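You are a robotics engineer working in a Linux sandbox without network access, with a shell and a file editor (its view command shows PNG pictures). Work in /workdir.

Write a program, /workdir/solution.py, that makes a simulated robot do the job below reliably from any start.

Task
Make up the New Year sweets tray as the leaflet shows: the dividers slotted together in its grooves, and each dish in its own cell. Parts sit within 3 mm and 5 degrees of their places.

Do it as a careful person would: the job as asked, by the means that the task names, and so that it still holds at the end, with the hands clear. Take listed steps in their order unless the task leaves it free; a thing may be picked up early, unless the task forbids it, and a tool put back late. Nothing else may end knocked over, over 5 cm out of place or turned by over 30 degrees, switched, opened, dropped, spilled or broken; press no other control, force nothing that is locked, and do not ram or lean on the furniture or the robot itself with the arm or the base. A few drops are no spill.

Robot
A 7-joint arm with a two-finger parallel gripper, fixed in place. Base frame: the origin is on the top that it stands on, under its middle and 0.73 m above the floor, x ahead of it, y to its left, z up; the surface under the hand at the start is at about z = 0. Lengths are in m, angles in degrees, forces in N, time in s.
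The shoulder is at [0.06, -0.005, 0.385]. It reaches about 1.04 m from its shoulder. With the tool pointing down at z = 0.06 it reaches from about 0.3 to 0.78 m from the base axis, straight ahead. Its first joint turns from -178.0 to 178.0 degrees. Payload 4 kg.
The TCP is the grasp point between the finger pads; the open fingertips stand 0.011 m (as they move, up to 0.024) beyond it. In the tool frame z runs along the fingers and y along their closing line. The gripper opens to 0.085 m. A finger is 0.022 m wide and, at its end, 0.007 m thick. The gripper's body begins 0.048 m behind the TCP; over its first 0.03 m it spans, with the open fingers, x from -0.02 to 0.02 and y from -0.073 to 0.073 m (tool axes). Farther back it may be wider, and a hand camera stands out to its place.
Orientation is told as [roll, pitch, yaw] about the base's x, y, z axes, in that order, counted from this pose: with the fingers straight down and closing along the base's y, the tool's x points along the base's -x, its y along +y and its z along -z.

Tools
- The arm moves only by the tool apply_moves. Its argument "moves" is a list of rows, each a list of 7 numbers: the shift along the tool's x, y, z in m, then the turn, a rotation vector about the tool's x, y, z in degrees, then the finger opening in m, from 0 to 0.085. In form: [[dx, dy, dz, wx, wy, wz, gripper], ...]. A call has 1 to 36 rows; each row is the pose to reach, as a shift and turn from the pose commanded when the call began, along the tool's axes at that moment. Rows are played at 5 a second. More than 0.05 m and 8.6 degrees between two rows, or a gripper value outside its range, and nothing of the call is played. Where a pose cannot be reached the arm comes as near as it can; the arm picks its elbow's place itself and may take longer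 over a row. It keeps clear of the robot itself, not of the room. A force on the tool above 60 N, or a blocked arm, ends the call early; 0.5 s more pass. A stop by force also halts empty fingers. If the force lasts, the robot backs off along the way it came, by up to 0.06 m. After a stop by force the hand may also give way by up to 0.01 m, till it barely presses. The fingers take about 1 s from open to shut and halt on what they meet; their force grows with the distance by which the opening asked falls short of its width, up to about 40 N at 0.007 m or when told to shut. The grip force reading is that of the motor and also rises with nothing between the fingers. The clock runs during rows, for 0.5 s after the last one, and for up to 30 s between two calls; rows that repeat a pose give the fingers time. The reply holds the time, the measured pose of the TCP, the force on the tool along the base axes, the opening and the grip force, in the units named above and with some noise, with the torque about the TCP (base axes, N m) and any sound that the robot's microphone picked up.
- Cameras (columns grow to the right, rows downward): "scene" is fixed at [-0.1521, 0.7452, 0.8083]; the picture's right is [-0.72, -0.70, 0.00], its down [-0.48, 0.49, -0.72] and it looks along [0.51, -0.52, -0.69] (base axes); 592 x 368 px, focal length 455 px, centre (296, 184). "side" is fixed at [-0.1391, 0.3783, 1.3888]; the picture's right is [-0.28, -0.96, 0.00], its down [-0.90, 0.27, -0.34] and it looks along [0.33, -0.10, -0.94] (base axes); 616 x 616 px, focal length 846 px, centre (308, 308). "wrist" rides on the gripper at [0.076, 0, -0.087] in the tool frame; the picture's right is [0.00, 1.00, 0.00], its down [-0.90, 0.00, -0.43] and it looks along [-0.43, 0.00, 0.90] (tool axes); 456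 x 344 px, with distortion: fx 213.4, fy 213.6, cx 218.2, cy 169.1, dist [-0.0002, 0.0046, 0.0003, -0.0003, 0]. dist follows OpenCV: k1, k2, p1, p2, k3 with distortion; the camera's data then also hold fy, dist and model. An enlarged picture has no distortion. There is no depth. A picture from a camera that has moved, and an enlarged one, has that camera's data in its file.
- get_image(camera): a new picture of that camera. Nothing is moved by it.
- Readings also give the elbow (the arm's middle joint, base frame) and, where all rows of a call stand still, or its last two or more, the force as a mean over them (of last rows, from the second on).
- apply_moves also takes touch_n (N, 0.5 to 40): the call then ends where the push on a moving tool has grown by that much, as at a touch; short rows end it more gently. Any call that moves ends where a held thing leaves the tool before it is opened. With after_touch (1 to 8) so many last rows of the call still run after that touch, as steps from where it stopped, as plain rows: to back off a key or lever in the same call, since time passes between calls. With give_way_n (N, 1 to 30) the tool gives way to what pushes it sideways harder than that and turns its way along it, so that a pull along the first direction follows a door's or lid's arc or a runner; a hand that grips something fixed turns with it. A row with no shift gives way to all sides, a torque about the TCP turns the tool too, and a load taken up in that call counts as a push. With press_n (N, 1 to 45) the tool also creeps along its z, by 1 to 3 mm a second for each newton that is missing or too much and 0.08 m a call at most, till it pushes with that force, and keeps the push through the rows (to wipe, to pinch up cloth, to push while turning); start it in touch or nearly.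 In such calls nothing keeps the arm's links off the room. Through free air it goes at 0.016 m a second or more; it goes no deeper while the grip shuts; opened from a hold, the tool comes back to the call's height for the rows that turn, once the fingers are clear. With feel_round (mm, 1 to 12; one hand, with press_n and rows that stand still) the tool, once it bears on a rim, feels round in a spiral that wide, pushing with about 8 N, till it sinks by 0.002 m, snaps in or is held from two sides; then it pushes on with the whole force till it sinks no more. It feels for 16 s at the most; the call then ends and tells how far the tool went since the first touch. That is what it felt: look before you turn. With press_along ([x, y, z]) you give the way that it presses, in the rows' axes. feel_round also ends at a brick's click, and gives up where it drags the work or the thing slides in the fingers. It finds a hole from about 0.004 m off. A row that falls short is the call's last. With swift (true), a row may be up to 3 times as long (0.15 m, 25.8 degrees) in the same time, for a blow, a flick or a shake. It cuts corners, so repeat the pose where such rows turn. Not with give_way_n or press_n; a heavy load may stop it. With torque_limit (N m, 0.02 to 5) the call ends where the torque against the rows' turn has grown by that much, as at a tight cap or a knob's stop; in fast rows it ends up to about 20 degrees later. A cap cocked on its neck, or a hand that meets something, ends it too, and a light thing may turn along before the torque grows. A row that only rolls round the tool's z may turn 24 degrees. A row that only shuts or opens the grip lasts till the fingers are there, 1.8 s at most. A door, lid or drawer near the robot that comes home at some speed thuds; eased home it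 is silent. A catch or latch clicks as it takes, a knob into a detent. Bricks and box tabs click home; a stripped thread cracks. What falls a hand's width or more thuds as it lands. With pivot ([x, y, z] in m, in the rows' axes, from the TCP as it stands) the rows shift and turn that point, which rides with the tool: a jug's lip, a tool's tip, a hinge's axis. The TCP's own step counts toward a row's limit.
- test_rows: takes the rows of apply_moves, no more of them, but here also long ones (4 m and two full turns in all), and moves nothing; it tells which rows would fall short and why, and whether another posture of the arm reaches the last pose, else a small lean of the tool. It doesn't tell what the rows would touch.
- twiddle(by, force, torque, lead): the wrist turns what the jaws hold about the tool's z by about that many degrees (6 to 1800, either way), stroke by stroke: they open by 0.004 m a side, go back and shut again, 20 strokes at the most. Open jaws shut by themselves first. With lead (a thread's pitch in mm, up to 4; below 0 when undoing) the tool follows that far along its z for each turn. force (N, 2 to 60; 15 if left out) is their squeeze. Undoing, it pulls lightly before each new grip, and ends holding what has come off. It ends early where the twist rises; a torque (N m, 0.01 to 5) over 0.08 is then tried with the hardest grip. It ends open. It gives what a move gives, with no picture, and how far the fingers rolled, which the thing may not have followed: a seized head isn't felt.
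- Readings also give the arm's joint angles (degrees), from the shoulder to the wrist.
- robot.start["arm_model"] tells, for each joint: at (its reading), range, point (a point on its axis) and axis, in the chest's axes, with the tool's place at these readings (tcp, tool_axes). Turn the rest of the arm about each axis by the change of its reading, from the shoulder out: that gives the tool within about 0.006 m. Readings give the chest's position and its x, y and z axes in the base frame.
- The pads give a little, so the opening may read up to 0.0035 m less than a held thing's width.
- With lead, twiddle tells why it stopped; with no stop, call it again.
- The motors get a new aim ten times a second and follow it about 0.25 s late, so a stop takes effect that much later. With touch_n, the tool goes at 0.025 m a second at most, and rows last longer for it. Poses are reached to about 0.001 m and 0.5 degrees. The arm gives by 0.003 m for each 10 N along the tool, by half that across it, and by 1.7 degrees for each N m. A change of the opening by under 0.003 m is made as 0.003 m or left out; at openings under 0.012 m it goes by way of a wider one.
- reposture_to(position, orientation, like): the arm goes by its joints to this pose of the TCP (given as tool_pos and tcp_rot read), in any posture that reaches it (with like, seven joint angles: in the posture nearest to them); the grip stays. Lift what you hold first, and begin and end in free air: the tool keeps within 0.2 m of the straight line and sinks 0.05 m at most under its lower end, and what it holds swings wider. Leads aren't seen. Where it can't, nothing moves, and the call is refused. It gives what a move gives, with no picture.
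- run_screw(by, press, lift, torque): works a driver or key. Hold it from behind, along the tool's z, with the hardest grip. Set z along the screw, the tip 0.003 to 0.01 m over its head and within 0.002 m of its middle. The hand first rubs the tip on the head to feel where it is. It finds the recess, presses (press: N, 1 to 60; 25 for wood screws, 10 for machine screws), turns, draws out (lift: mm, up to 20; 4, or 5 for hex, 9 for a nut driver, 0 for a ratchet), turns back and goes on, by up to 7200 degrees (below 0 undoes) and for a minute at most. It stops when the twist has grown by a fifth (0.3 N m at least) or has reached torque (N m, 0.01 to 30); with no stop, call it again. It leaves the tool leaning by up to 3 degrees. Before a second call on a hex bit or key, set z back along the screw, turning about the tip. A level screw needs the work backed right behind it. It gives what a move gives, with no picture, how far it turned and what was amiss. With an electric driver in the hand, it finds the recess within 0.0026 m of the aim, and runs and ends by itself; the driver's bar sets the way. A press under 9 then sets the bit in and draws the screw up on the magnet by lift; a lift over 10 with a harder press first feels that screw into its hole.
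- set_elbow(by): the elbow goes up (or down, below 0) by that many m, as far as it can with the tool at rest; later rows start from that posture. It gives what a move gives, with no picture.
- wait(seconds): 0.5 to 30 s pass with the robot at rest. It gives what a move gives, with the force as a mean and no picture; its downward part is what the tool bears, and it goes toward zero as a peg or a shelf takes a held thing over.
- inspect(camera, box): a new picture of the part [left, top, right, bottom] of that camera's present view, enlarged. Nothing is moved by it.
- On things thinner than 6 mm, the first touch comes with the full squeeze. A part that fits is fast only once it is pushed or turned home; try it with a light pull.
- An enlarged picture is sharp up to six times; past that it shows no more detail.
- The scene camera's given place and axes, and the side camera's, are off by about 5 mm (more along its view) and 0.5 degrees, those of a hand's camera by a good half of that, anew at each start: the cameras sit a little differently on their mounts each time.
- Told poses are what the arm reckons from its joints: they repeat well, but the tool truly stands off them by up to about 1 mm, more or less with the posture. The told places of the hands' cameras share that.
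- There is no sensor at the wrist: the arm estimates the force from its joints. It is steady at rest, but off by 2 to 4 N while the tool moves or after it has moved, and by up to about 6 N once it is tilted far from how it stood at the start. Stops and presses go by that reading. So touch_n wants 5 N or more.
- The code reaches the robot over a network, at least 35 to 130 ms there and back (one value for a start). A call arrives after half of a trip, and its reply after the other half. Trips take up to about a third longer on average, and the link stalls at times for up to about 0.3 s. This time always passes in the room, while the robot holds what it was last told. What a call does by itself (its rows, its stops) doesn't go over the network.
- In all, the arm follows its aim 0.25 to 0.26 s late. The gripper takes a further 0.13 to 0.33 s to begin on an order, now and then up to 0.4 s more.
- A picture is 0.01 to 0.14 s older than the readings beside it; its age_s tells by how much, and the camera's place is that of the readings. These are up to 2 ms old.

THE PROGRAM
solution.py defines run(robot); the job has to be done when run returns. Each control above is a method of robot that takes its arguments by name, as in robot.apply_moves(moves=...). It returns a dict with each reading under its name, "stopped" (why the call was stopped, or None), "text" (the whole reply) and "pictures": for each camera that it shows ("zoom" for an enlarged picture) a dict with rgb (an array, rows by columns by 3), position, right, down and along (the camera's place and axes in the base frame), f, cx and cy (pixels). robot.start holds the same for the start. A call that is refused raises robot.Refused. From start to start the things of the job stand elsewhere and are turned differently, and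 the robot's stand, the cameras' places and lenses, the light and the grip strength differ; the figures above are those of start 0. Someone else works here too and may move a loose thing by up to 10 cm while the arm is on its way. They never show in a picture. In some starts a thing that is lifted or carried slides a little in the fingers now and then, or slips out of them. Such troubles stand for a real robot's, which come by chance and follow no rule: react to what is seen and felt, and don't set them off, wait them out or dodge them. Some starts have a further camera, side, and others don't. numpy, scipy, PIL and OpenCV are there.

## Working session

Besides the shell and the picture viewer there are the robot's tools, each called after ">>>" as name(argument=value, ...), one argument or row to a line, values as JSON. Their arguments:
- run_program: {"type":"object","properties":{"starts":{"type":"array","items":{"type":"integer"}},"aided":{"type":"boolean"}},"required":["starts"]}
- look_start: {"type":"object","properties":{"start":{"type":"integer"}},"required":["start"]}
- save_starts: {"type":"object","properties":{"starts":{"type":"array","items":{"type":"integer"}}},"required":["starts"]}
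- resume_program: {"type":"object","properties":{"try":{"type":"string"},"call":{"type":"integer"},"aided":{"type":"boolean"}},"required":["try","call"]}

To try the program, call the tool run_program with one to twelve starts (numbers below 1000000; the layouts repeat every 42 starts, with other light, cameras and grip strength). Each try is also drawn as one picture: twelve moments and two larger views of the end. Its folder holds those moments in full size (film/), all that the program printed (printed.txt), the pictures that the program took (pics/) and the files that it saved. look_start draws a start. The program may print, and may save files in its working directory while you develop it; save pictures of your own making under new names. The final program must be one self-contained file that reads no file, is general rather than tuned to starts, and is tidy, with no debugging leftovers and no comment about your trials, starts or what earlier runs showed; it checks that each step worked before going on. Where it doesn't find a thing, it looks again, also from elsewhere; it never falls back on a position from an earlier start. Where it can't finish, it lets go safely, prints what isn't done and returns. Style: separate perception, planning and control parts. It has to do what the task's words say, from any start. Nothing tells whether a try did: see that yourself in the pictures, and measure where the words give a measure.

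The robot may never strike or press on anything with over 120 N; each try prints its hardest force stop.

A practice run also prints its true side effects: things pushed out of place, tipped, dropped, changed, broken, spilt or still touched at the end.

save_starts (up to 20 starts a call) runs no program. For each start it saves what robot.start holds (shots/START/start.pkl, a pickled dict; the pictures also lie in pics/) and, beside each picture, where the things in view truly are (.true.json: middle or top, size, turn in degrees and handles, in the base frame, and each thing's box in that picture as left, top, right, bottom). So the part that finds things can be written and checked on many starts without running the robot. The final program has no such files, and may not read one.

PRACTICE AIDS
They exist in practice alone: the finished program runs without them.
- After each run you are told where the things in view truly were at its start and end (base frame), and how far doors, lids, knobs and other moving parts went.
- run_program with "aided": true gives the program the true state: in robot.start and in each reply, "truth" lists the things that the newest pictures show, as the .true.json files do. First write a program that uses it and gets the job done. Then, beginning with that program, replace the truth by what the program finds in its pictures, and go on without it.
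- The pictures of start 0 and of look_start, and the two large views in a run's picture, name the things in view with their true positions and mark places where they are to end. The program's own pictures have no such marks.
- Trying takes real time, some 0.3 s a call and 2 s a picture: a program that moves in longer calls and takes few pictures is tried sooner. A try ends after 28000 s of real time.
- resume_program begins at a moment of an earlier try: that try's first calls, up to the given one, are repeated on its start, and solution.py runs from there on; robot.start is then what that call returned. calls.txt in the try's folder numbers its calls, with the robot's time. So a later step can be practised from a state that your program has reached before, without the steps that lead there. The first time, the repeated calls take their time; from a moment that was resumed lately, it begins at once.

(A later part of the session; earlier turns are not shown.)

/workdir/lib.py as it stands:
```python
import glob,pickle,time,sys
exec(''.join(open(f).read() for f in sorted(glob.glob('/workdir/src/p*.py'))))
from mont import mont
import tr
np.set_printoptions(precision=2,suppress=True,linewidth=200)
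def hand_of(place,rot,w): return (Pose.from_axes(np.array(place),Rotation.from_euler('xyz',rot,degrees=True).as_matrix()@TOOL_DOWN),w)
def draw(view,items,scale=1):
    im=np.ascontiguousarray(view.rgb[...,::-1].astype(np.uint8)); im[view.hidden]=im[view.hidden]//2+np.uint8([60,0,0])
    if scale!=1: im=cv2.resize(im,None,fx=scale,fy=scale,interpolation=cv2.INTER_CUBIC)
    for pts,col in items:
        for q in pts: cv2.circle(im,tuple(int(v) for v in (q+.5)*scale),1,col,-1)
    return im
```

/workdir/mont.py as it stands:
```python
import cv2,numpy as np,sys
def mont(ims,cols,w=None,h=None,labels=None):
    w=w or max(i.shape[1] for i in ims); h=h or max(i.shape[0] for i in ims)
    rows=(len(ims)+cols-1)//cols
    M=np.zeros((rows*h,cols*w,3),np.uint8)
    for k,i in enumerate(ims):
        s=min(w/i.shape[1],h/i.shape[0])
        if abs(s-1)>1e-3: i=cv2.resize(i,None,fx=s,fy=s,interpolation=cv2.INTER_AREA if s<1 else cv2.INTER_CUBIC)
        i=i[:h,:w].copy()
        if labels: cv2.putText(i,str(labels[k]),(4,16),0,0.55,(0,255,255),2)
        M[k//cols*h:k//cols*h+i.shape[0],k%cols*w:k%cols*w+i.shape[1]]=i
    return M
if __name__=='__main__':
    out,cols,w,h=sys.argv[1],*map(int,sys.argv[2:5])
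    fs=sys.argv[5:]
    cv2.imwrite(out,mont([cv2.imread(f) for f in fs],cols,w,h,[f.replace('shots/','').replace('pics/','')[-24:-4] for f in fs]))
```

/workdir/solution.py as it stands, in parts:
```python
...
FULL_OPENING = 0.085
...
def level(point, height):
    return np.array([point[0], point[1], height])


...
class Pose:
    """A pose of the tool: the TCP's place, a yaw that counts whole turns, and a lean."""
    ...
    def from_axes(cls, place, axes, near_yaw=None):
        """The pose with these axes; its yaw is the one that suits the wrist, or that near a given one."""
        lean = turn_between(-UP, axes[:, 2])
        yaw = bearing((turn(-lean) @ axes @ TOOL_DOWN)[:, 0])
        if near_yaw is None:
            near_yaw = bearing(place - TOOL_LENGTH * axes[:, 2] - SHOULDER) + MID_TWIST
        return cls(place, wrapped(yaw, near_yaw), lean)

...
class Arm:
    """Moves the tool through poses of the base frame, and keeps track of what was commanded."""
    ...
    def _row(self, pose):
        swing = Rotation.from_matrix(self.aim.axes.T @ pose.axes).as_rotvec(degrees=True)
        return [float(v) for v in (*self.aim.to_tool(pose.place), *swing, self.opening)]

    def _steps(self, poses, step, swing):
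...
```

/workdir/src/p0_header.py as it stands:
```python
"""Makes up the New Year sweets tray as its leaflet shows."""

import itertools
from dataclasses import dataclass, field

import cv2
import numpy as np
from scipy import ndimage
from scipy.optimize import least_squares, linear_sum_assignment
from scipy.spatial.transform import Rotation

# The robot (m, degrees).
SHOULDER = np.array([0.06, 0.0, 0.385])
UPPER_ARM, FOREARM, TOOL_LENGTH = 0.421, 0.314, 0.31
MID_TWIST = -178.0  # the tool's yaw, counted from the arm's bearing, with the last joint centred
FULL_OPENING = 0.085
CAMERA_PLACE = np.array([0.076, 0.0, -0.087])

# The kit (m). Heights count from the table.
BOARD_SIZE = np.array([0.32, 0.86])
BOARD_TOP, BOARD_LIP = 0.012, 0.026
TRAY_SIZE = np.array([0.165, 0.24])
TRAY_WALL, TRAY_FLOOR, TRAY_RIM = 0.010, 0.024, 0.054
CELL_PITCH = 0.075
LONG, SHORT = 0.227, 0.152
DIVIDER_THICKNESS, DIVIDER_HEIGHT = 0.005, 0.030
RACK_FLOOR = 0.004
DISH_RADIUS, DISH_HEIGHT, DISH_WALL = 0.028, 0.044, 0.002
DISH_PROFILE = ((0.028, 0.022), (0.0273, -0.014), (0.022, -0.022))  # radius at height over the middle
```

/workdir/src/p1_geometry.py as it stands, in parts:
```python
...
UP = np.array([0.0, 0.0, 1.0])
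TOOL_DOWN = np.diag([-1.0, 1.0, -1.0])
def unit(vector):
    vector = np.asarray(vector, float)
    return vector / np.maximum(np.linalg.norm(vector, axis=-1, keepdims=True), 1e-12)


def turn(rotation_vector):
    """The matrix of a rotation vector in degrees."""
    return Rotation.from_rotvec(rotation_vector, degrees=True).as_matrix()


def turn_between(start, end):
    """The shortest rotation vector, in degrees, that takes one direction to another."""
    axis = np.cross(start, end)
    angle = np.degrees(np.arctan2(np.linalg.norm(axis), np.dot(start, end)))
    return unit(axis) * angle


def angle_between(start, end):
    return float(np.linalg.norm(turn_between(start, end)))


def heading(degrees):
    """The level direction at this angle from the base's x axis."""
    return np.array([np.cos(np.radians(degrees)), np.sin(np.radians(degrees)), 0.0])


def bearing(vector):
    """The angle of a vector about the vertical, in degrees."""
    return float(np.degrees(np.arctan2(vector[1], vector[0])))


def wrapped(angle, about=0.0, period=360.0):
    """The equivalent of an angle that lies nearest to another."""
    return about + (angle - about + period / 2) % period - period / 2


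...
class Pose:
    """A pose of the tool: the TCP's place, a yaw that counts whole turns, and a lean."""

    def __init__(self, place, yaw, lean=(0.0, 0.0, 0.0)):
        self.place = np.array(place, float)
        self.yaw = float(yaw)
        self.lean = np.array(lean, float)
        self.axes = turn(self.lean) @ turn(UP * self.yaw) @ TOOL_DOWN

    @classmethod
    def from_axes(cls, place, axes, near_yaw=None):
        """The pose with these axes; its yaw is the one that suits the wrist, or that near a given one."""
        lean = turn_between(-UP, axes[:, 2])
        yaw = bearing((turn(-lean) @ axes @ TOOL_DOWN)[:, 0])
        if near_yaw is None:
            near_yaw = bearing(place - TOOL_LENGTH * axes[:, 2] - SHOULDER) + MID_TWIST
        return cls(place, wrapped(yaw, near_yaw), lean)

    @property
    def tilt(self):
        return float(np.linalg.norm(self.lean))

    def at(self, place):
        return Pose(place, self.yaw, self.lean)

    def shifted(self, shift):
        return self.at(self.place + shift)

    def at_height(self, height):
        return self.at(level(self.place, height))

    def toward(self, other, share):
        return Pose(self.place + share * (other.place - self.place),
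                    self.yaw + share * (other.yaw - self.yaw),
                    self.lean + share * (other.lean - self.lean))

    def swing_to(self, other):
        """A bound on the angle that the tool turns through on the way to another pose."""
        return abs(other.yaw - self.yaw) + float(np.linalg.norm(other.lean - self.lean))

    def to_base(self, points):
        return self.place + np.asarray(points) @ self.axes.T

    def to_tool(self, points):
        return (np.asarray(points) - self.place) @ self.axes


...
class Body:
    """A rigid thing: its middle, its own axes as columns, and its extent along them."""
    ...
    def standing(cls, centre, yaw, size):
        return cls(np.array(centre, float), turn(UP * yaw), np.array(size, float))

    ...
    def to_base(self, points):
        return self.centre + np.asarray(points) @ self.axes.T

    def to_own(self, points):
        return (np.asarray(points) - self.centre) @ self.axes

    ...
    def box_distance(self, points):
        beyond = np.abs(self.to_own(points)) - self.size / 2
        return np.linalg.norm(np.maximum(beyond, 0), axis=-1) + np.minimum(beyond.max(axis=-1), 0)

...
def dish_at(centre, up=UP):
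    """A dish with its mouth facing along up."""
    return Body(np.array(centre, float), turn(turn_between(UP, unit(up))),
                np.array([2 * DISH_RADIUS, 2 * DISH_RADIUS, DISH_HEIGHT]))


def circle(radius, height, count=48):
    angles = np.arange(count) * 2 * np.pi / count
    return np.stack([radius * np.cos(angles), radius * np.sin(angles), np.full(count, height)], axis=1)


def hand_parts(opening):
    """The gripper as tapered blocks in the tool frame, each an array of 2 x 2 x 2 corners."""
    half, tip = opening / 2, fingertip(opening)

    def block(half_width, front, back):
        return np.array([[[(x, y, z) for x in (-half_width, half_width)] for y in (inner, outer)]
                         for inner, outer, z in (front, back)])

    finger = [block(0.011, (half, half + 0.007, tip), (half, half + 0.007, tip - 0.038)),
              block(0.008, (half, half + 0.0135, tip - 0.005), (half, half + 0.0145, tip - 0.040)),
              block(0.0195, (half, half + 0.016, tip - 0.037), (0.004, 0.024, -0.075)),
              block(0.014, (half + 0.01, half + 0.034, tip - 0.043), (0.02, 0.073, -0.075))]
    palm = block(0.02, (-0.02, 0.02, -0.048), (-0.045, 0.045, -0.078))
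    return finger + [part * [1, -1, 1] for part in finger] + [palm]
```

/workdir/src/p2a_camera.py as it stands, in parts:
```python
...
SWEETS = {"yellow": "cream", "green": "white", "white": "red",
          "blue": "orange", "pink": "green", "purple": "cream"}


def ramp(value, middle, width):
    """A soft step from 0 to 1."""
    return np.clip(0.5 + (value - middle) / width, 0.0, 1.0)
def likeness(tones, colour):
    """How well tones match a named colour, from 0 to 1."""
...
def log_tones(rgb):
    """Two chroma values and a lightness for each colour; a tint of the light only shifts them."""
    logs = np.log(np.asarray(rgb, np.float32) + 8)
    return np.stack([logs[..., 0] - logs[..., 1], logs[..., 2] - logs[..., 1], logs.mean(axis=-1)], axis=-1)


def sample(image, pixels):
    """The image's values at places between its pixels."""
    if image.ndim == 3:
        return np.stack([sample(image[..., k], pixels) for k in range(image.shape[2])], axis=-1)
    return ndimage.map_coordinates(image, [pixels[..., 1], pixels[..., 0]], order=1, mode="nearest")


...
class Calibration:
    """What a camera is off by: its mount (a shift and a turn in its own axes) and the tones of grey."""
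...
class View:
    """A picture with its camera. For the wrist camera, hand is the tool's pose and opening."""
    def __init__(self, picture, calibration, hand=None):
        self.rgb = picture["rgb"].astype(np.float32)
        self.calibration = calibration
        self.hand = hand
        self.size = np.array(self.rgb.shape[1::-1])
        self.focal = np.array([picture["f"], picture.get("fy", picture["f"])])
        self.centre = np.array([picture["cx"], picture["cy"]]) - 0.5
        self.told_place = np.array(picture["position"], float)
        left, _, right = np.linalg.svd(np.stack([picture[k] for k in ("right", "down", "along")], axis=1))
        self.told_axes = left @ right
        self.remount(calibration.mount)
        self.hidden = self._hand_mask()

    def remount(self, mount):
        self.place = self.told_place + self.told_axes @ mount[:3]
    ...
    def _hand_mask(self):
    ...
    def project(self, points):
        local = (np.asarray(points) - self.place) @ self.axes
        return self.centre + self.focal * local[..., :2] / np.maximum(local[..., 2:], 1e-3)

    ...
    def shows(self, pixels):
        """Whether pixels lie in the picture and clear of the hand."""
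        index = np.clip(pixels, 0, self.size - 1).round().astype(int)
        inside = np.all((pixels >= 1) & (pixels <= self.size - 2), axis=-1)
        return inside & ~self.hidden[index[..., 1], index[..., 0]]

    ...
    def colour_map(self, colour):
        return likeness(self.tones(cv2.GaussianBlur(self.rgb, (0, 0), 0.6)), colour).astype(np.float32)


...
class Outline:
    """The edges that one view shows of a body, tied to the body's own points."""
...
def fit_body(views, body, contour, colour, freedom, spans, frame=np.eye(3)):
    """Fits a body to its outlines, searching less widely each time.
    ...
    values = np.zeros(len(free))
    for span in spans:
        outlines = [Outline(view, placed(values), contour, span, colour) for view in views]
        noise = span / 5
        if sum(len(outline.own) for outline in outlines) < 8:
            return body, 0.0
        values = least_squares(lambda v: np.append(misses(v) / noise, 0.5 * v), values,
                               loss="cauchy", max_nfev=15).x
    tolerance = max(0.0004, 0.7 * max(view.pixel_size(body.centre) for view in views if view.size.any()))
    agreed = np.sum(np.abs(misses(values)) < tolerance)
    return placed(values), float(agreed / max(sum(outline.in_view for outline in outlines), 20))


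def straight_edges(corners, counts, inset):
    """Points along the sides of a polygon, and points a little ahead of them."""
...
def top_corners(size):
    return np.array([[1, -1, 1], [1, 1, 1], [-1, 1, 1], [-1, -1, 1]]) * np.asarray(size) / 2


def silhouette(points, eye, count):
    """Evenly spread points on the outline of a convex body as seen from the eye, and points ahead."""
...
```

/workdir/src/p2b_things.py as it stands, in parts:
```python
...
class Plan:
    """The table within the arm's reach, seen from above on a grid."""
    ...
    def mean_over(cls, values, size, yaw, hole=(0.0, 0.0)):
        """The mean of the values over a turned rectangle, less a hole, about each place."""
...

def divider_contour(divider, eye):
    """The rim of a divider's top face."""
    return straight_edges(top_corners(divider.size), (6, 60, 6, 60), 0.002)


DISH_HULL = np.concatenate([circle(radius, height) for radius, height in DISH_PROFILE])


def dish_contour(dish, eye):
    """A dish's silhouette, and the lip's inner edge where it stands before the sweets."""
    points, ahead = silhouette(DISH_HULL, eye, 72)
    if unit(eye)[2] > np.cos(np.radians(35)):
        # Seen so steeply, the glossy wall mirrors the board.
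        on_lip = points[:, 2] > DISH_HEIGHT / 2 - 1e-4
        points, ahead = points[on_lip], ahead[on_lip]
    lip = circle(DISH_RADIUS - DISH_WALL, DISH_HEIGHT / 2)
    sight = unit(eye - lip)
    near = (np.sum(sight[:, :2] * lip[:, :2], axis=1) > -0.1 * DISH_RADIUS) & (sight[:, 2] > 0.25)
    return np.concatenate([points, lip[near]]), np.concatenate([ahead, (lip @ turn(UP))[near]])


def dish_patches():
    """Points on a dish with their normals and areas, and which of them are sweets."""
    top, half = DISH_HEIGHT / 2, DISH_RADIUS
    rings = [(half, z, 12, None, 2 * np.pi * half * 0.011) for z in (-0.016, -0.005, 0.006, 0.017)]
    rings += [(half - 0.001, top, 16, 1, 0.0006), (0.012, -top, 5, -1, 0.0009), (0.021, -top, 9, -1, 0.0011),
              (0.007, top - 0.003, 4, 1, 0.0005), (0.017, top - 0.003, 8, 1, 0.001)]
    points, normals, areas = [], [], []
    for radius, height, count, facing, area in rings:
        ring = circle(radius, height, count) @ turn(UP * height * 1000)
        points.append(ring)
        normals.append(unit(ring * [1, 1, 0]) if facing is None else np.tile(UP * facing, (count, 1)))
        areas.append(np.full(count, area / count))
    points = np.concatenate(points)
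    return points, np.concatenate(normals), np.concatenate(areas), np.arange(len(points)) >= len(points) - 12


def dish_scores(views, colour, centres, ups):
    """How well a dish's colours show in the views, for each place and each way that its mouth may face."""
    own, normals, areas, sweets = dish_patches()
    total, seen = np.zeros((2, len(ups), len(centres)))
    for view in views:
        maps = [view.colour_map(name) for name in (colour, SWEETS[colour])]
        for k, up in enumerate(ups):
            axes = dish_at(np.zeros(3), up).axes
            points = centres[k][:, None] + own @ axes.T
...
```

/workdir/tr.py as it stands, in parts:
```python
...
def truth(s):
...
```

```bash
cd /workdir && python3 - <<'EOF'
s=open('src/p2b_things.py').read()
i=s.index('DISH_HULL =')
open('src/p2b_things.py','w').write(s[:i].rstrip()+'\n\n\n')
open('src/p2c_dishes.py','w').write('''DISH_HULL = np.concatenate([circle(radius, height) for radius, height in DISH_PROFILE])


def dish_contour(dish, eye):
    """A dish's silhouette, and the lip's inner edge where it stands before the sweets."""
    points, ahead = silhouette(DISH_HULL, eye, 72)
    if unit(eye)[2] > np.cos(np.radians(35)):
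        # Seen so steeply, the glossy wall mirrors the board.
        on_lip = points[:, 2] > DISH_HEIGHT / 2 - 1e-4
        points, ahead = points[on_lip], ahead[on_lip]
    lip = circle(DISH_RADIUS - DISH_WALL, DISH_HEIGHT / 2)
    sight = unit(eye - lip)
    near = (np.sum(sight[:, :2] * lip[:, :2], axis=1) > -0.1 * DISH_RADIUS) & (sight[:, 2] > 0.25)
    return np.concatenate([points, lip[near]]), np.concatenate([ahead, (lip @ turn(UP))[near]])


def dish_patches():
    """Points on a dish with their normals and areas, and which of them are sweets."""
    top = DISH_HEIGHT / 2
    rings = [(DISH_RADIUS, height, 10, 0, 0.0025) for height in (-0.012, 0.002, 0.016)]
    rings += [(DISH_RADIUS - 0.001, top, 16, 1, 0.0006), (0.015, -top, 6, -1, 0.0018),
              (0.007, top - 0.004, 4, 1, 0.0005), (0.016, top - 0.004, 8, 1, 0.001)]
    points, normals, areas = [], [], []
    for radius, height, count, facing, area in rings:
        ring = circle(radius, height, count) @ turn(UP * height * 1000)
        points.append(ring)
        normals.append(np.tile(UP * facing, (count, 1)) if facing else unit(ring * [1, 1, 0]))
        areas.append(np.full(count, area / count))
    points = np.concatenate(points)
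    return points, np.concatenate(normals), np.concatenate(areas), np.arange(len(points)) >= len(points) - 12


def dish_scores(views, colour, centres, up):
    """How well the views show a dish's colours, and not beyond it, at each of these places."""
    own, normals, areas, sweets = dish_patches()
    axes = dish_at(np.zeros(3), up).axes
    points = centres[:, None] + own @ axes.T
    total, seen = np.zeros((2, len(centres)))
    for view in views:
        paint, pixels = view.colour_map(colour), view.project(points)
        facing = np.sum(unit(view.place - points) * (normals @ axes.T), axis=-1)
        weight = areas * np.maximum(facing - 0.15, 0) * view.shows(pixels)
        match = sample(paint, pixels)
        filling = sample(view.colour_map(SWEETS[colour]), pixels[:, sweets])
        match[:, sweets] = np.maximum(0.7 * filling, 0.3 * match[:, sweets])
        around = sample(paint, view.project(centres[:, None] + circle(0.045, 0, 12) @ view.axes.T)).mean(axis=1)
        total += np.sum(weight * (match - around[:, None]), axis=1)
        seen += weight.sum(axis=1)
    return total / np.maximum(seen, 0.0012)


def dish_stances():
    """The ways that a dish may rest: where its mouth faces, and its middle's height over the support."""
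    stances = [(UP, DISH_HEIGHT / 2), (-UP, DISH_HEIGHT / 2)]
    stances += [(turn(20 * heading(angle)) @ UP, DISH_HEIGHT / 2) for angle in range(0, 360, 60)]
    return stances + [(heading(angle), DISH_RADIUS) for angle in range(0, 360, 30)]


def dish_candidates(views, colour, allowed, count):
    """The places on the plan where a dish's colours stand out most."""
    wall, sweets = (Plan.paint(views, name, 0.045) for name in (colour, SWEETS[colour]))
    wall = Plan.mean_over(wall, (0.07, 0.07), 0) - Plan.mean_over(wall, (0.12, 0.12), 0, (0.1, 0.1))
    score = np.maximum(wall, 0) * (0.4 + Plan.mean_over(sweets, (0.035, 0.035), 0)) * allowed
    peaks = np.argwhere((score == ndimage.maximum_filter(score, 11)) & (score > 0.01))
    return [Plan.GRID[tuple(index)] for index in sorted(peaks, key=lambda index: -score[tuple(index)])[:count]]


def fit_dish(views, dish, colour, spans=(0.008, 0.004, 0.002, 0.0012)):
    return fit_body(views, dish, dish_contour, colour, (0.01, 0.01, 0.008, 20, 20, 0), spans, dish.axes)


def spot_dish(views, colour, allowed, support):
    """The dish of this colour where the plan allows it, and how sure that is; support gives the ground's height."""
    offsets = np.array(list(itertools.product(np.arange(-0.02, 0.021, 0.004), repeat=2)))
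    guesses = []
    for place in dish_candidates(views, colour, allowed, 4):
        places = place + offsets
        for up, height in dish_stances():
            centres = np.column_stack([places, support(places) + height])
            scores = dish_scores(views, colour, centres, up)
            guesses.append((scores.max(), centres[scores.argmax()], up))
    best, certainty = None, 0.0
    for _, centre, up in sorted(guesses, key=lambda guess: -guess[0])[:4]:
        dish, share = fit_dish(views, dish_at(centre, up), colour)
        score = share * max(dish_scores(views, colour, dish.centre[None], dish.up)[0], 0)
        if score > certainty:
            best, certainty = dish, score
    return best, certainty


''')
s=open('src/p2a_camera.py').read()
s=s.replace('''        return likeness(self.tones(cv2.GaussianBlur(self.rgb, (0, 0), 0.6)), colour).astype(np.float32)
''','''        if colour not in self.maps:
            tones = self.tones(cv2.GaussianBlur(self.rgb, (0, 0), 0.6))
            self.maps[colour] = likeness(tones, colour).astype(np.float32)
        return self.maps[colour]
''').replace('''        self.hidden = self._hand_mask()
''','''        self.hidden = self._hand_mask()
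        self.maps = {}
''').replace("for view in views if view.size.any())","for view in views)")
open('src/p2a_camera.py','w').write(s)
EOF
cat > t9.py <<'EOF'
exec(open('lib.py').read())
def true_up(t): return Rotation.from_euler('z',t['yaw'],degrees=True).as_matrix()
ims=[]
for s in (0,2,7,23,33,35):
    D=pickle.load(open(f'runs/007_start{s}/D.pkl','rb')); T=tr.truth(s); y0=[t for t in T if 'long' in t['name']][0]['centre'][1]
    cal=Calibration(*pickle.load(open(f'runs/007_start{s}/cal.pkl','rb'))); mk=lambda tags:[View(d,cal,hand_of(d['tool'],d['rot'],d['grip'])) for d in D if d['tag'] in tags]
    V=mk(['right','left','left2'])
    board=Body.standing([.325,y0,.006],0,[.32,.86,.012])
    sup=lambda p: np.where(board.box_distance(np.column_stack([p,np.full(len(p),.006)]))<0,.012,0)
    allowed=(Plan.GRID[...,0]<.5)&(Plan.GRID[...,0]>.14)
    items=[[] for v in V]
    for c in SWEETS:
        t0=time.time(); d,sc=spot_dish(V,c,allowed,sup); t=[t for t in T if t['name'].startswith(c)]
        if d is None: print(s,c,None); continue
        print(s,c,'%.2f'%sc,(d.centre-t[0]['centre'])*1e3 if t else d.centre,'tilt %.0f/%s dir %.0f'%(d.tilt,t[0]['tilt'] if t else '?',bearing(d.up)),'%.1fs'%(time.time()-t0))
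        for v,it in zip(V,items):
            o=Outline(v,d,dish_contour,.002,c); it+= [(v.project(d.to_base(dish_contour(d,d.to_own(v.place))[0])),(0,0,255)),(o.edges,(0,255,0))]
    if s in (2,33): ims+=[draw(v,it,2) for v,it in zip(V,items)]
cv2.imwrite('v/a.png',mont(ims,3,660,500))
EOF
python3 t9.py
```

```text
0 yellow 0.63 [  0.57  12.14 -13.17] tilt 21/18 dir 95 0.9s
0 green 0.67 [-5.59 -9.72 -1.07] tilt 37/0 dir 50 0.9s
0 white 0.76 [ 1.29 -0.23  2.45] tilt 1/0 dir 56 0.7s
0 blue 0.50 [ 2.29 -0.42 -0.74] tilt 4/0 dir 140 0.4s
0 pink 0.33 [ 1.17 -1.11 -4.23] tilt 6/0 dir 64 0.7s
0 purple 0.41 [ 1.36 -1.41  5.27] tilt 1/0 dir 44 0.8s
2 yellow 0.90 [-0.23  0.8   0.71] tilt 89/89 dir 89 0.8s
2 green 0.23 [  3.47 552.68  28.47] tilt 89/0 dir -133 0.7s
2 white 0.08 [102.06 480.     7.91] tilt 100/0 dir 16 0.8s
2 blue 0.28 [ 1.14 -0.85  0.85] tilt 6/0 dir 163 0.5s
2 pink 0.51 [-2.89 -0.34 -1.39] tilt 5/0 dir -8 0.8s
2 purple 0.49 [0.95 1.38 0.45] tilt 5/0 dir -172 0.8s
7 yellow 0.41 [9.68 2.24 4.67] tilt 36/0 dir -166 0.8s
7 green 0.68 [  4.25 -10.25   2.67] tilt 37/0 dir 97 0.7s
7 white 0.69 [2.28 0.1  3.44] tilt 1/0 dir -168 0.7s
7 blue 0.50 [ 0.6  -1.11  5.3 ] tilt 1/0 dir 65 0.5s
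7 pink 0.49 [ 3.47 -0.07  1.78] tilt 2/0 dir 150 0.7s
7 purple 0.46 [0.83 0.35 3.17] tilt 2/0 dir 26 0.6s
23 yellow 0.37 [ 0.63  1.72 -1.36] tilt 9/0 dir 63 0.8s
23 green 0.14 [ -9.73 601.29 -14.79] tilt 95/0 dir 60 0.7s
23 white 0.75 [ 1.57 -0.24  2.33] tilt 1/0 dir -157 0.6s
23 blue 0.50 [ 3.59  0.17 -1.1 ] tilt 3/0 dir 153 0.3s
23 pink 0.53 [ 2.04 -1.    1.84] tilt 2/0 dir 107 0.6s
23 purple 0.38 [ 1.97 -2.73  1.32] tilt 8/0 dir 91 0.5s
33 yellow 0.46 [-0.05 -0.19  2.11] tilt 6/0 dir 70 0.8s
33 green 0.19 [  3.38 671.94  19.68] tilt 92/89 dir 61 0.8s
33 white 0.68 [-0.21 -0.32  2.66] tilt 0/0 dir 177 0.7s
33 blue 0.38 [ 1.76  2.43 -2.96] tilt 6/0 dir -92 0.4s
33 pink 0.54 [ 1.9  -1.65  0.77] tilt 3/0 dir 141 0.7s
33 purple 0.33 [ 1.59 -2.37 -0.41] tilt 11/0 dir 98 0.8s
35 yellow 0.52 [ 0.68  3.2  -1.97] tilt 7/0 dir -59 0.8s
35 green 0.74 [ 1.04 -2.72 -0.44] tilt 20/22 dir -84 0.6s
35 white 0.73 [ 1.74 -0.16  2.45] tilt 1/0 dir 168 0.7s
35 blue 0.65 [ 1.16 -3.12  5.38] tilt 1/0 dir 120 0.4s
35 pink 0.44 [ 2.38 -1.11  1.66] tilt 3/0 dir 120 0.6s
35 purple 0.52 [ 1.67 -1.2  -0.75] tilt 5/0 dir 100 0.6s
```

View /workdir/v/a.png

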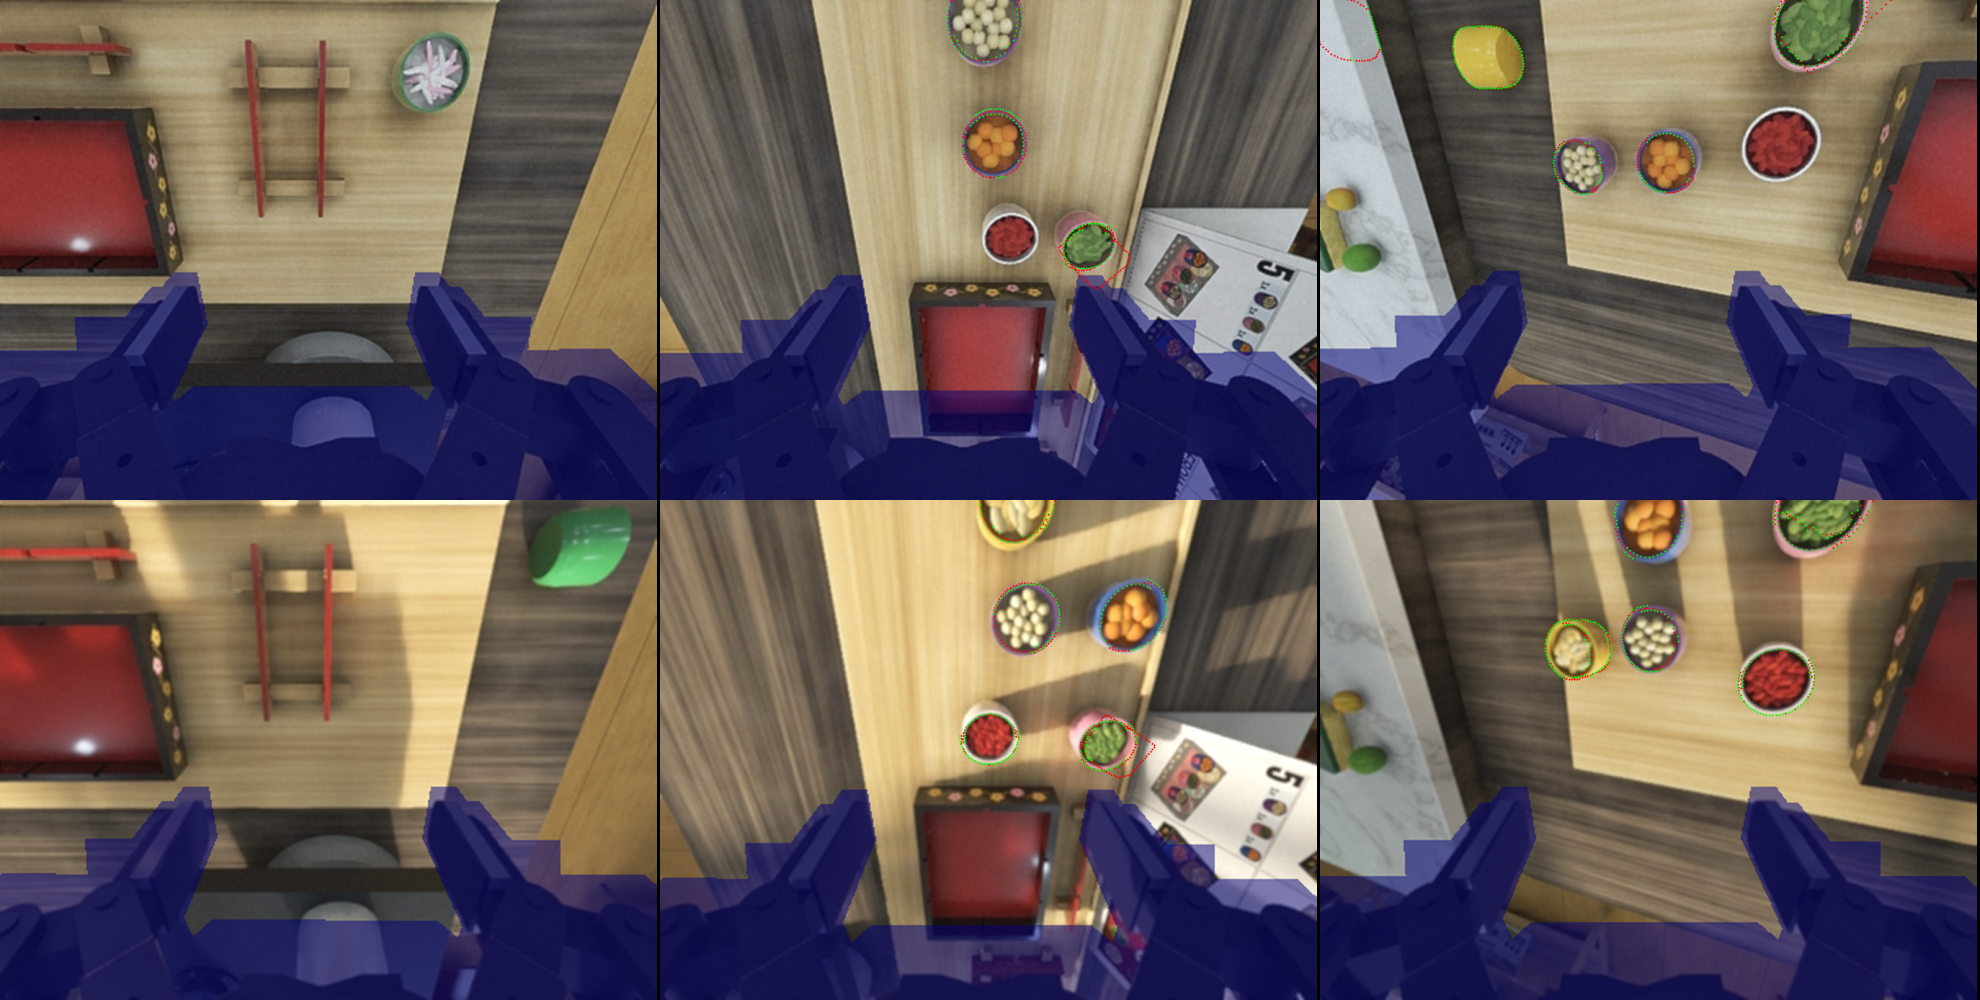

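```bash
cd /workdir && python3 - <<'EOF'
s=open('src/p0_header.py').read()
s=s.replace('''RACK_FLOOR = 0.004
''','''RACK_FLOOR, RACK_HEIGHT = 0.004, 0.014
''')
s=s.rstrip()+'''
LEAFLET_SIZE, LEAFLET_SLOPE = np.array([0.323, 0.42, 0.01]), 55.0
PANEL_SIZE = np.array([0.094, 0.139])  # the leaflet's drawing of the tray from above
PANEL_PLACE = np.array([-0.093, -0.126, 0.0])  # from the leaflet's middle: up its slope, and to the left


'''
s=s.replace('''CAMERA_PLACE = np.array([0.076, 0.0, -0.087])
''','''NEAREST_WRIST, FARTHEST_WRIST = 0.245, 0.715  # from the shoulder
CAMERA_PLACE = np.array([0.076, 0.0, -0.087])
''')
open('src/p0_header.py','w').write(s)

s=open('src/p1_geometry.py').read()
s=s.replace('''    def at(self, place):
''','''    @property
    def reach(self):
        """The way from the shoulder to the wrist."""
        return self.place - TOOL_LENGTH * self.axes[:, 2] - SHOULDER

    @property
    def twist(self):
        """About how far the wrist's joints are wound from their middle."""
        return self.yaw - bearing(self.reach) - MID_TWIST

    def at(self, place):
''')
s=s.replace('''    def at_height(self, height):
''','''    def backed(self, distance):
        return self.shifted(-distance * self.axes[:, 2])

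    def at_height(self, height):
''')
s=s.replace('''    palm = block(0.02, (-0.02, 0.02, -0.048), (-0.045, 0.045, -0.078))''','''    palm = block(0.018, (-0.02, 0.02, -0.052), (-0.045, 0.045, -0.078))''')
open('src/p1_geometry.py','w').write(s)

s=open('src/p2b_things.py').read()
s=s.replace('''def divider_contour(divider, eye):
    """The rim of a divider's top face."""
    return straight_edges(top_corners(divider.size), (6, 60, 6, 60), 0.002)
''','''def divider_contour(divider, eye):
    """The rim of a divider's top face."""
    return straight_edges(top_corners(divider.size), (6, 60, 6, 60), 0.002)


def find_leaflet(view):
    """The leaflet, placed by the black frame of its drawing of the tray from above."""
    green = cv2.GaussianBlur(view.rgb[..., 1], (0, 0), 0.7)
    paper = cv2.dilate(green, np.ones((9, 9), np.uint8))
    rise = np.sin(np.radians(LEAFLET_SLOPE))
    heights = rise * (LEAFLET_SIZE[0] / 2 + PANEL_PLACE[0] + PANEL_SIZE[0] / 2 * np.array([-1, -1, 1, 1]))
    for darkness in (0.5, 0.4, 0.6, 0.3):
        for outline in cv2.findContours((green < darkness * paper).astype(np.uint8),
                                        cv2.RETR_LIST, cv2.CHAIN_APPROX_SIMPLE)[0]:
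            corners = cv2.approxPolyDP(outline, 0.02 * cv2.arcLength(outline, True), True)[:, 0]
            if len(corners) != 4:
                continue
            for first in range(4):
                rays = view.rays(np.roll(corners, first, axis=0))
                points = view.place + rays * ((heights - view.place[2]) / np.minimum(rays[:, 2], -0.01))[:, None]
                sides = np.roll(points, -1, axis=0) - points
                if (np.abs(np.linalg.norm(sides, axis=1) / np.tile(PANEL_SIZE[::-1], 2) - 1).max() < 0.1
                        and np.abs(unit(sides[0] - sides[2]) @ unit(sides[1] - sides[3])) < 0.1
                        and abs(angle_between(sides[1] - sides[3], UP) + LEAFLET_SLOPE - 90) < 12):
                    across = bearing(sides[0] - sides[2]) + 90
                    axes = turn(UP * wrapped(across, bearing(sides[1]), 180)) @ turn([0, -LEAFLET_SLOPE, 0])
                    return Body(points.mean(axis=0) - axes @ PANEL_PLACE, axes, LEAFLET_SIZE)
    return None


def read_leaflet(view, leaflet):
    """The colour of the dish that the leaflet shows in each of CELLS, or None where it is unclear."""
    def tones_at(points):
        return log_tones(sample(view.rgb, view.project(leaflet.to_base(PANEL_PLACE + points))).mean(axis=-2))

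    border = straight_edges(top_corners(np.append(PANEL_SIZE + 0.009, 0)), (10,) * 4, 0.0)[0]
    disc = np.concatenate([circle(radius, 0, 24) for radius in (0.004, 0.008, 0.011)])
    drawn = tones_at(CELLS[:, None] * PANEL_SIZE[1] / TRAY_SIZE[1] + disc) - tones_at(border)
    costs = np.linalg.norm(drawn[:, None, :2] - np.array(list(PRINTS.values())), axis=-1)
    cells, dishes = linear_sum_assignment(costs ** 2)
    return [list(PRINTS)[k] for k in dishes] if costs[cells, dishes].max() < 0.3 else None
''')
open('src/p2b_things.py','w').write(s)
s=open('src/p2a_camera.py').read()
s=s.replace('''"purple": "cream"}
''','''"purple": "cream"}
# The chroma of each dish's filling as the leaflet prints it.
PRINTS = {"yellow": (0.08, -0.43), "green": (0.02, -0.03), "white": (0.70, -0.05),
          "blue": (0.43, -0.59), "pink": (-0.20, -0.54), "purple": (0.05, -0.28)}
''')
open('src/p2a_camera.py','w').write(s)
s=open('src/p0_header.py').read()
s=s.replace('''CELL_PITCH = 0.075
''','''CELL_PITCH = 0.075
CELLS = CELL_PITCH * np.array([(x, y, 0) for x in (0.5, -0.5) for y in (1, 0, -1)])  # far row first, from the left
''')
open('src/p0_header.py','w').write(s)
EOF
cat > t8.py <<'EOF'
exec(open('lib.py').read())
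for s in (0,2,7,23,33,35):
    D=pickle.load(open(f'runs/007_start{s}/D.pkl','rb')); T=tr.truth(s); y0=[t for t in T if 'long' in t['name']][0]['centre'][1]
    cal=Calibration(); mk=lambda tags:[View(d,cal,hand_of(d['tool'],d['rot'],d['grip'])) for d in D if d['tag'] in tags]
    v=mk(['leaf1'])[0]; t0=time.time(); L=find_leaflet(v); print(s,(L.centre-[0,y0,0])*1e3,L.yaw,read_leaflet(v,L),time.time()-t0)
EOF
python3 t8.py
```

```text
0 [589.42  -4.4  132.29] -0.12319240518044693 ['yellow', 'green', 'white', 'blue', 'pink', 'purple'] 0.020907878875732422
2 [577.22  -3.39 132.29] -0.09539382713134614 ['yellow', 'green', 'white', 'blue', 'pink', 'purple'] 0.006308794021606445
7 [583.53   2.76 132.29] 0.8868971510064513 ['yellow', 'green', 'white', 'blue', 'pink', 'purple'] 0.004529714584350586
23 [588.74  -2.63 132.29] 0.16425583746305963 None 0.006695747375488281
33 [584.48   1.42 132.29] -0.27314436534723546 ['yellow', 'green', 'white', 'blue', 'pink', 'purple'] 0.005185365676879883
35 [582.16  -2.16 132.29] 0.6389541815851629 ['yellow', 'green', 'white', 'blue', 'pink', 'purple'] 0.005282402038574219
```

```bash
cd /workdir && cat > probe.py <<'EOF'
def run(robot):
    arm=Arm(robot)
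    def ok(*poses):
        rows=[arm._row(s) for s in arm._steps(poses,0.5,60.)]
        return robot.test_rows(moves=rows)['text']
    mid=Pose([.35,.15,.2],-150)
    for z in (.07,.12,.2):
        for y in (0.07,):
            out=[]
            for x in (.30,.29,.28,.2755,.27,.26,.25):
                p=Pose([x,y,z],-150); out.append((x,round(float(np.linalg.norm(p.reach)),3),'every' in ok(mid,p)))
            print(z,y,out)
    print(ok(mid,Pose([.25,.07,.07],-150)))
    for lean in (0,20,35,45):
        out=[]
        for r in np.arange(.70,.74,.005):
            d=heading(62); ax=turn(np.cross(d,UP)*lean)@-UP
            z=.05; wz=z-TOOL_LENGTH*ax[2]-SHOULDER[2]; w=np.sqrt(r*r-wz*wz)
            p=Pose(level(SHOULDER+d*w+TOOL_LENGTH*ax,z),-120,np.cross(d,UP)*lean)
            out.append((round(float(np.linalg.norm(p.reach)),3),int('every' in ok(mid,p))))
        print(lean,out)
    for place in ([.24,.45,.04],[.25,-.15,.04],[.40,-.3,.04]):
      for tilt in (35,55,65):
        out=[]
        for dirn in range(0,360,45):
            s=''
            for flip in (0,180):
                lean=np.cross(heading(dirn),UP)*tilt
                p=Pose.from_axes(np.array(place),Pose(place,dirn+flip,lean).axes)
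                s+=str(int('every' in ok(mid,Pose(level(place,.2),p.yaw),p.at_height(.15),p)))+'(%.0f)'%p.twist
            out.append('%d:%.2f %s'%(dirn,np.linalg.norm(p.reach),s))
        print(place,tilt,' '.join(out))
EOF
cat src/p0*.py src/p1*.py src/p4*.py probe.py > solution.py
```

```text
(no output)
```

>>> run_program(
  starts=[0],
)

```text
start 0: the program ran to its end; ended at 24 s after 202 calls; force stops 0; side effects: none; picture: runs/012_start0/film.png
truly, at the start (base frame, m): long divider middle [0.44, 0.145, 0.031], turned -90.0 degrees; short divider middle [0.37, -0.075, 0.031], turned 0.0 degrees; short divider middle [0.37, -0.135, 0.031], turned 0.0 degrees; yellow sweets dish middle [0.399, 0.599, 0.027], turned -175.0 degrees; green sweets dish middle [0.356, -0.19, 0.034], turned -56.0 degrees; white sweets dish middle [0.304, 0.368, 0.034], turned -36.0 degrees; blue sweets dish middle [0.306, 0.463, 0.034], turned 161.0 degrees; pink sweets dish middle [0.435, 0.362, 0.034], turned 143.0 degrees; purple sweets dish middle [0.315, 0.563, 0.034], turned -163.0 degrees; sweets tray leaflet middle [0.594, 0.142, 0.133], turned -90.0 degrees; lacquer sweets tray middle [0.313, 0.145, 0.033], turned -90.0 degrees; sweets board middle [0.325, 0.145, 0.013], turned -90.0 degrees
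truly, at the end (base frame, m): long divider middle [0.44, 0.145, 0.031], turned -90.0 degrees; short divider middle [0.37, -0.075, 0.031], turned 0.0 degrees; short divider middle [0.37, -0.135, 0.031], turned 0.0 degrees; yellow sweets dish middle [0.399, 0.599, 0.027], turned -175.0 degrees; green sweets dish middle [0.356, -0.19, 0.034], turned -56.0 degrees; white sweets dish middle [0.304, 0.368, 0.034], turned -36.0 degrees; blue sweets dish middle [0.306, 0.463, 0.034], turned 161.0 degrees; pink sweets dish middle [0.435, 0.362, 0.034], turned 143.0 degrees; purple sweets dish middle [0.315, 0.563, 0.034], turned -163.0 degrees; sweets tray leaflet middle [0.594, 0.142, 0.133], turned -90.0 degrees; lacquer sweets tray middle [0.313, 0.145, 0.033], turned -90.0 degrees; sweets board middle [0.325, 0.145, 0.013], turned -90.0 degrees
(0.28, 0.263, True), (0.2755, 0.259, True), (0.27, 0.254, True), (0.26, 0.246, True), (0.25, 0.238, True)]
would fall short: row 4 (row 4: joint 4 at its end (1 is at the shoulder); short by 0.056 m and 0.0 degrees; no clear posture reaches the last pose from here; it does with the tool turned by [-14.0, 4.0, 0.0] degrees about the base axes)
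0 [(0.7, 1), (0.705, 1), (0.71, 1), (0.715, 1), (0.72, 1), (0.725, 1), (0.73, 1), (0.735, 1), (0.74, 1)]
20 [(0.7, 1), (0.705, 1), (0.71, 1), (0.715, 1), (0.72, 1), (0.725, 1), (0.73, 1), (0.735, 1), (0.74, 0)]
35 [(0.7, 1), (0.705, 1), (0.71, 1), (0.715, 1), (0.72, 1), (0.725, 1), (0.73, 1), (0.735, 1), (0.74, 0)]
45 [(0.7, 1), (0.705, 1), (0.71, 1), (0.715, 1), (0.72, 1), (0.725, 1), (0.73, 1), (0.735, 1), (0.74, 0)]
[0.24, 0.45, 0.04] 35 0:0.46 1(88)0(-92) 45:0.34 1(143)1(-37) 90:0.34 0(-149)1(31) 135:0.45 0(-94)1(86) 180:0.58 0(-54)1(126) 225:0.66 1(-19)1(161) 270:0.66 1(14)0(-166) 315:0.59 1(48)0(-132)
[0.24, 0.45, 0.04] 55 0:0.49 1(79)0(-101) 45:0.32 1(133)1(-47) 90:0.31 0(-139)1(41) 135:0.48 0(-84)1(96) 180:0.65 0(-48)1(132) 225:0.74 0(-17)0(163) 270:0.75 0(12)0(-168) 315:0.65 1(43)0(-137)
[0.24, 0.45, 0.04] 65 0:0.51 1(75)0(-105) 45:0.33 1(129)1(-51) 90:0.33 0(-135)1(45) 135:0.50 0(-81)1(99) 180:0.68 0(-46)1(134) 225:0.78 0(-17)0(163) 270:0.78 0(12)0(-168) 315:0.68 1(41)0(-139)
[0.25, -0.15, 0.04] 35 0:0.18 0(-97)0(83) 45:0.30 0(-60)1(120) 90:0.39 0(-32)1(148) 135:0.43 0(-6)1(174) 180:0.41 0(20)0(-160) 225:0.33 1(47)0(-133) 270:0.21 0(80)0(-100) 315:0.11 0(154)0(-26)
[0.25, -0.15, 0.04] 55 0:0.23 0(-69)0(111) 45:0.37 0(-49)1(131) 90:0.48 0(-27)1(153) 135:0.52 0(-5)1(175) 180:0.50 0(17)0(-163) 225:0.41 1(38)0(-142) 270:0.27 0(59)0(-121) 315:0.17 0(62)0(-118)
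[0.25, -0.15, 0.04] 65 0:0.28 0(-61)0(119) 45:0.41 0(-46)1(134) 90:0.52 0(-26)1(154) 135:0.56 0(-5)1(175) 180:0.54 0(16)0(-164) 225:0.45 1(36)0(-144) 270:0.31 0(53)0(-127) 315:0.22 0(33)0(-147)
[0.4, -0.3, 0.04] 35 0:0.35 0(-120)0(60) 45:0.49 0(-74)1(106) 90:0.59 0(-37)1(143) 135:0.64 0(-5)1(175) 180:0.61 0(28)0(-152) 225:0.51 1(64)0(-116) 270:0.37 1(108)0(-72) 315:0.29 1(172)0(-8)
[0.4, -0.3, 0.04] 55 0:0.35 0(-108)0(72) 45:0.53 0(-65)1(115) 90:0.67 0(-34)1(146) 135:0.73 0(-4)0(176) 180:0.69 0(25)0(-155) 225:0.56 1(56)0(-124) 270:0.38 1(96)0(-84) 315:0.26 0(170)0(-10)
[0.4, -0.3, 0.04] 65 0:0.37 0(-103)0(77) 45:0.56 0(-63)1(117) 90:0.71 0(-32)1(148) 135:0.76 0(-4)0(176) 180:0.72 0(24)0(-156) 225:0.59 1(54)0(-126) 270:0.40 1(91)0(-89) 315:0.28 0(169)0(-11)
```

```bash
cd /workdir && head -3 runs/012_start0/printed.txt && cat > src/p4_control.py <<'EOF'
# ----------------------------------------------------------------------------
# Control
# ----------------------------------------------------------------------------

class Arm:
    """Moves the tool through poses of the base frame."""

    MAX_ROWS = 32
    CALL_SWING = 150.0
    ROW_SWING = 7.5

    def __init__(self, robot):
        self.robot = robot
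        self.reading = robot.start
        self.opening = min(self.width, FULL_OPENING)

    @property
    def pose(self):
        """The measured pose, with the yaw counted as far round as the wrist's joints stand."""
        place = np.array(self.reading["tool_pos"])
        axes = Rotation.from_euler("xyz", self.reading["tcp_rot"], degrees=True).as_matrix() @ TOOL_DOWN
        joints = self.reading["joint angles"]
        return Pose.from_axes(place, axes, twist=joints[4] + joints[6])

    @property
    def width(self):
        return self.reading["grip_width"]

    def _steps(self, poses, step, swing):
        steps, last = [], self.pose
        for pose in poses:
            count = max(np.linalg.norm(pose.place - last.place) / step, last.swing_to(pose) / swing, 1)
            count = int(np.ceil(count - 1e-6))
            steps += [last.toward(pose, k / count) for k in range(1, count + 1)]
            last = pose
        return steps

    def _rows(self, steps):
        start, rows, last = self.pose, [], np.zeros(3)
        for pose in steps:
            swing = Rotation.from_matrix(start.axes.T @ pose.axes).as_rotvec(degrees=True)
            last = min(swing, swing - 360 * unit(swing), key=lambda other: np.linalg.norm(other - last))
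            rows.append([float(value) for value in (*start.to_tool(pose.place), *last, self.opening)])
        return rows

    def move(self, *poses, step=0.04, opening=None, touch=None, rest=1):
        """Goes through the poses in straight lines. Tells whether the last one was reached."""
        if opening is not None:
            self.opening = float(np.clip(opening, 0.0, FULL_OPENING))
        steps = self._steps(poses, step, self.ROW_SWING)
        options = {"touch_n": touch} if touch else {}
        while steps:
            start = self.pose
            batch = list(itertools.takewhile(lambda pose: start.swing_to(pose) <= self.CALL_SWING,
                                             steps[:self.MAX_ROWS]))
            steps = steps[len(batch):]
            rows = self._rows(batch)
            self.reading = self.robot.apply_moves(moves=rows + rows[-1:] * (0 if steps else rest), **options)
            reached = self.pose
            if (self.reading["stopped"] or np.linalg.norm(reached.place - batch[-1].place) > 0.004
                    or reached.swing_to(batch[-1]) > 2.0):
                return False
        return True

    def grip(self, opening):
        """Sets the fingers' opening where the tool stands, and gives the width that they reach."""
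        self.move(self.pose, opening=opening, rest=2)
        return self.width

    def can_follow(self, *poses):
        rows = self._rows(self._steps(poses, 0.5, 60.0))
        return "every row is in reach" in self.robot.test_rows(moves=rows)["text"]


EOF
python3 - <<'EOF'
s=open('src/p1_geometry.py').read()
old=s[s.index('    @classmethod\n    def from_axes'):s.index('    @property\n    def tilt')]
new='''    @classmethod
    def from_axes(cls, place, axes, twist=0.0):
        """The pose with these axes that winds the wrist nearest to the given twist."""
        lean = turn_between(-UP, axes[:, 2])
        pose = cls(place, bearing((turn(-lean) @ axes @ TOOL_DOWN)[:, 0]), lean)
        return cls(place, pose.yaw - pose.twist + wrapped(pose.twist, twist), lean)

'''
s=s.replace(old,new)
open('src/p1_geometry.py','w').write(s)
s=open('probe.py').read()
s=s.replace("rows=[arm._row(s) for s in arm._steps(poses,0.5,60.)]","rows=arm._rows(arm._steps(poses,0.5,60.))")
s=s.replace("(.30,.29,.28,.2755,.27,.26,.25)","(.33,.32,.31,.30,.29,.28,.2755,.27,.26)").replace("(.07,.12,.2)","(.07,.10,.14,.2)").replace("print(z,y,out)","print(z,y,' '.join('%s/%s:%d'%o for o in out))").replace("for lean in (0,20,35,45)","for lean in ()")
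s=s.replace("print(ok(mid,Pose([.25,.07,.07],-150)))","print(ok(mid,Pose([.2755,.07,.07],-150)))\n    print(robot.start['arm_model'])")
open('probe.py','w').write(s)
EOF
cat src/p0*.py src/p1*.py src/p4*.py probe.py > solution.py
```

```text
0.07 0.07 [(0.3, 0.25, True), (0.29, 0.24, True), (0.28, 0.231, False), (0.2755, 0.227, False), (0.27, 0.221, False), (0.26, 0.212, False), (0.25, 0.203, False)]
0.12 0.07 [(0.3, 0.254, True), (0.29, 0.245, True), (0.28, 0.235, True), (0.2755, 0.231, True), (0.27, 0.226, False), (0.26, 0.217, False), (0.25, 0.207, False)]
0.2 0.07 [(0.3, 0.28, True), (0.29, 0.271, True), (0.28, 0.263, True), (0.2755, 0.259, True), (0.27, 0.254, True), (0.26, 0.246, True), (0.25, 0.238, True)]
```

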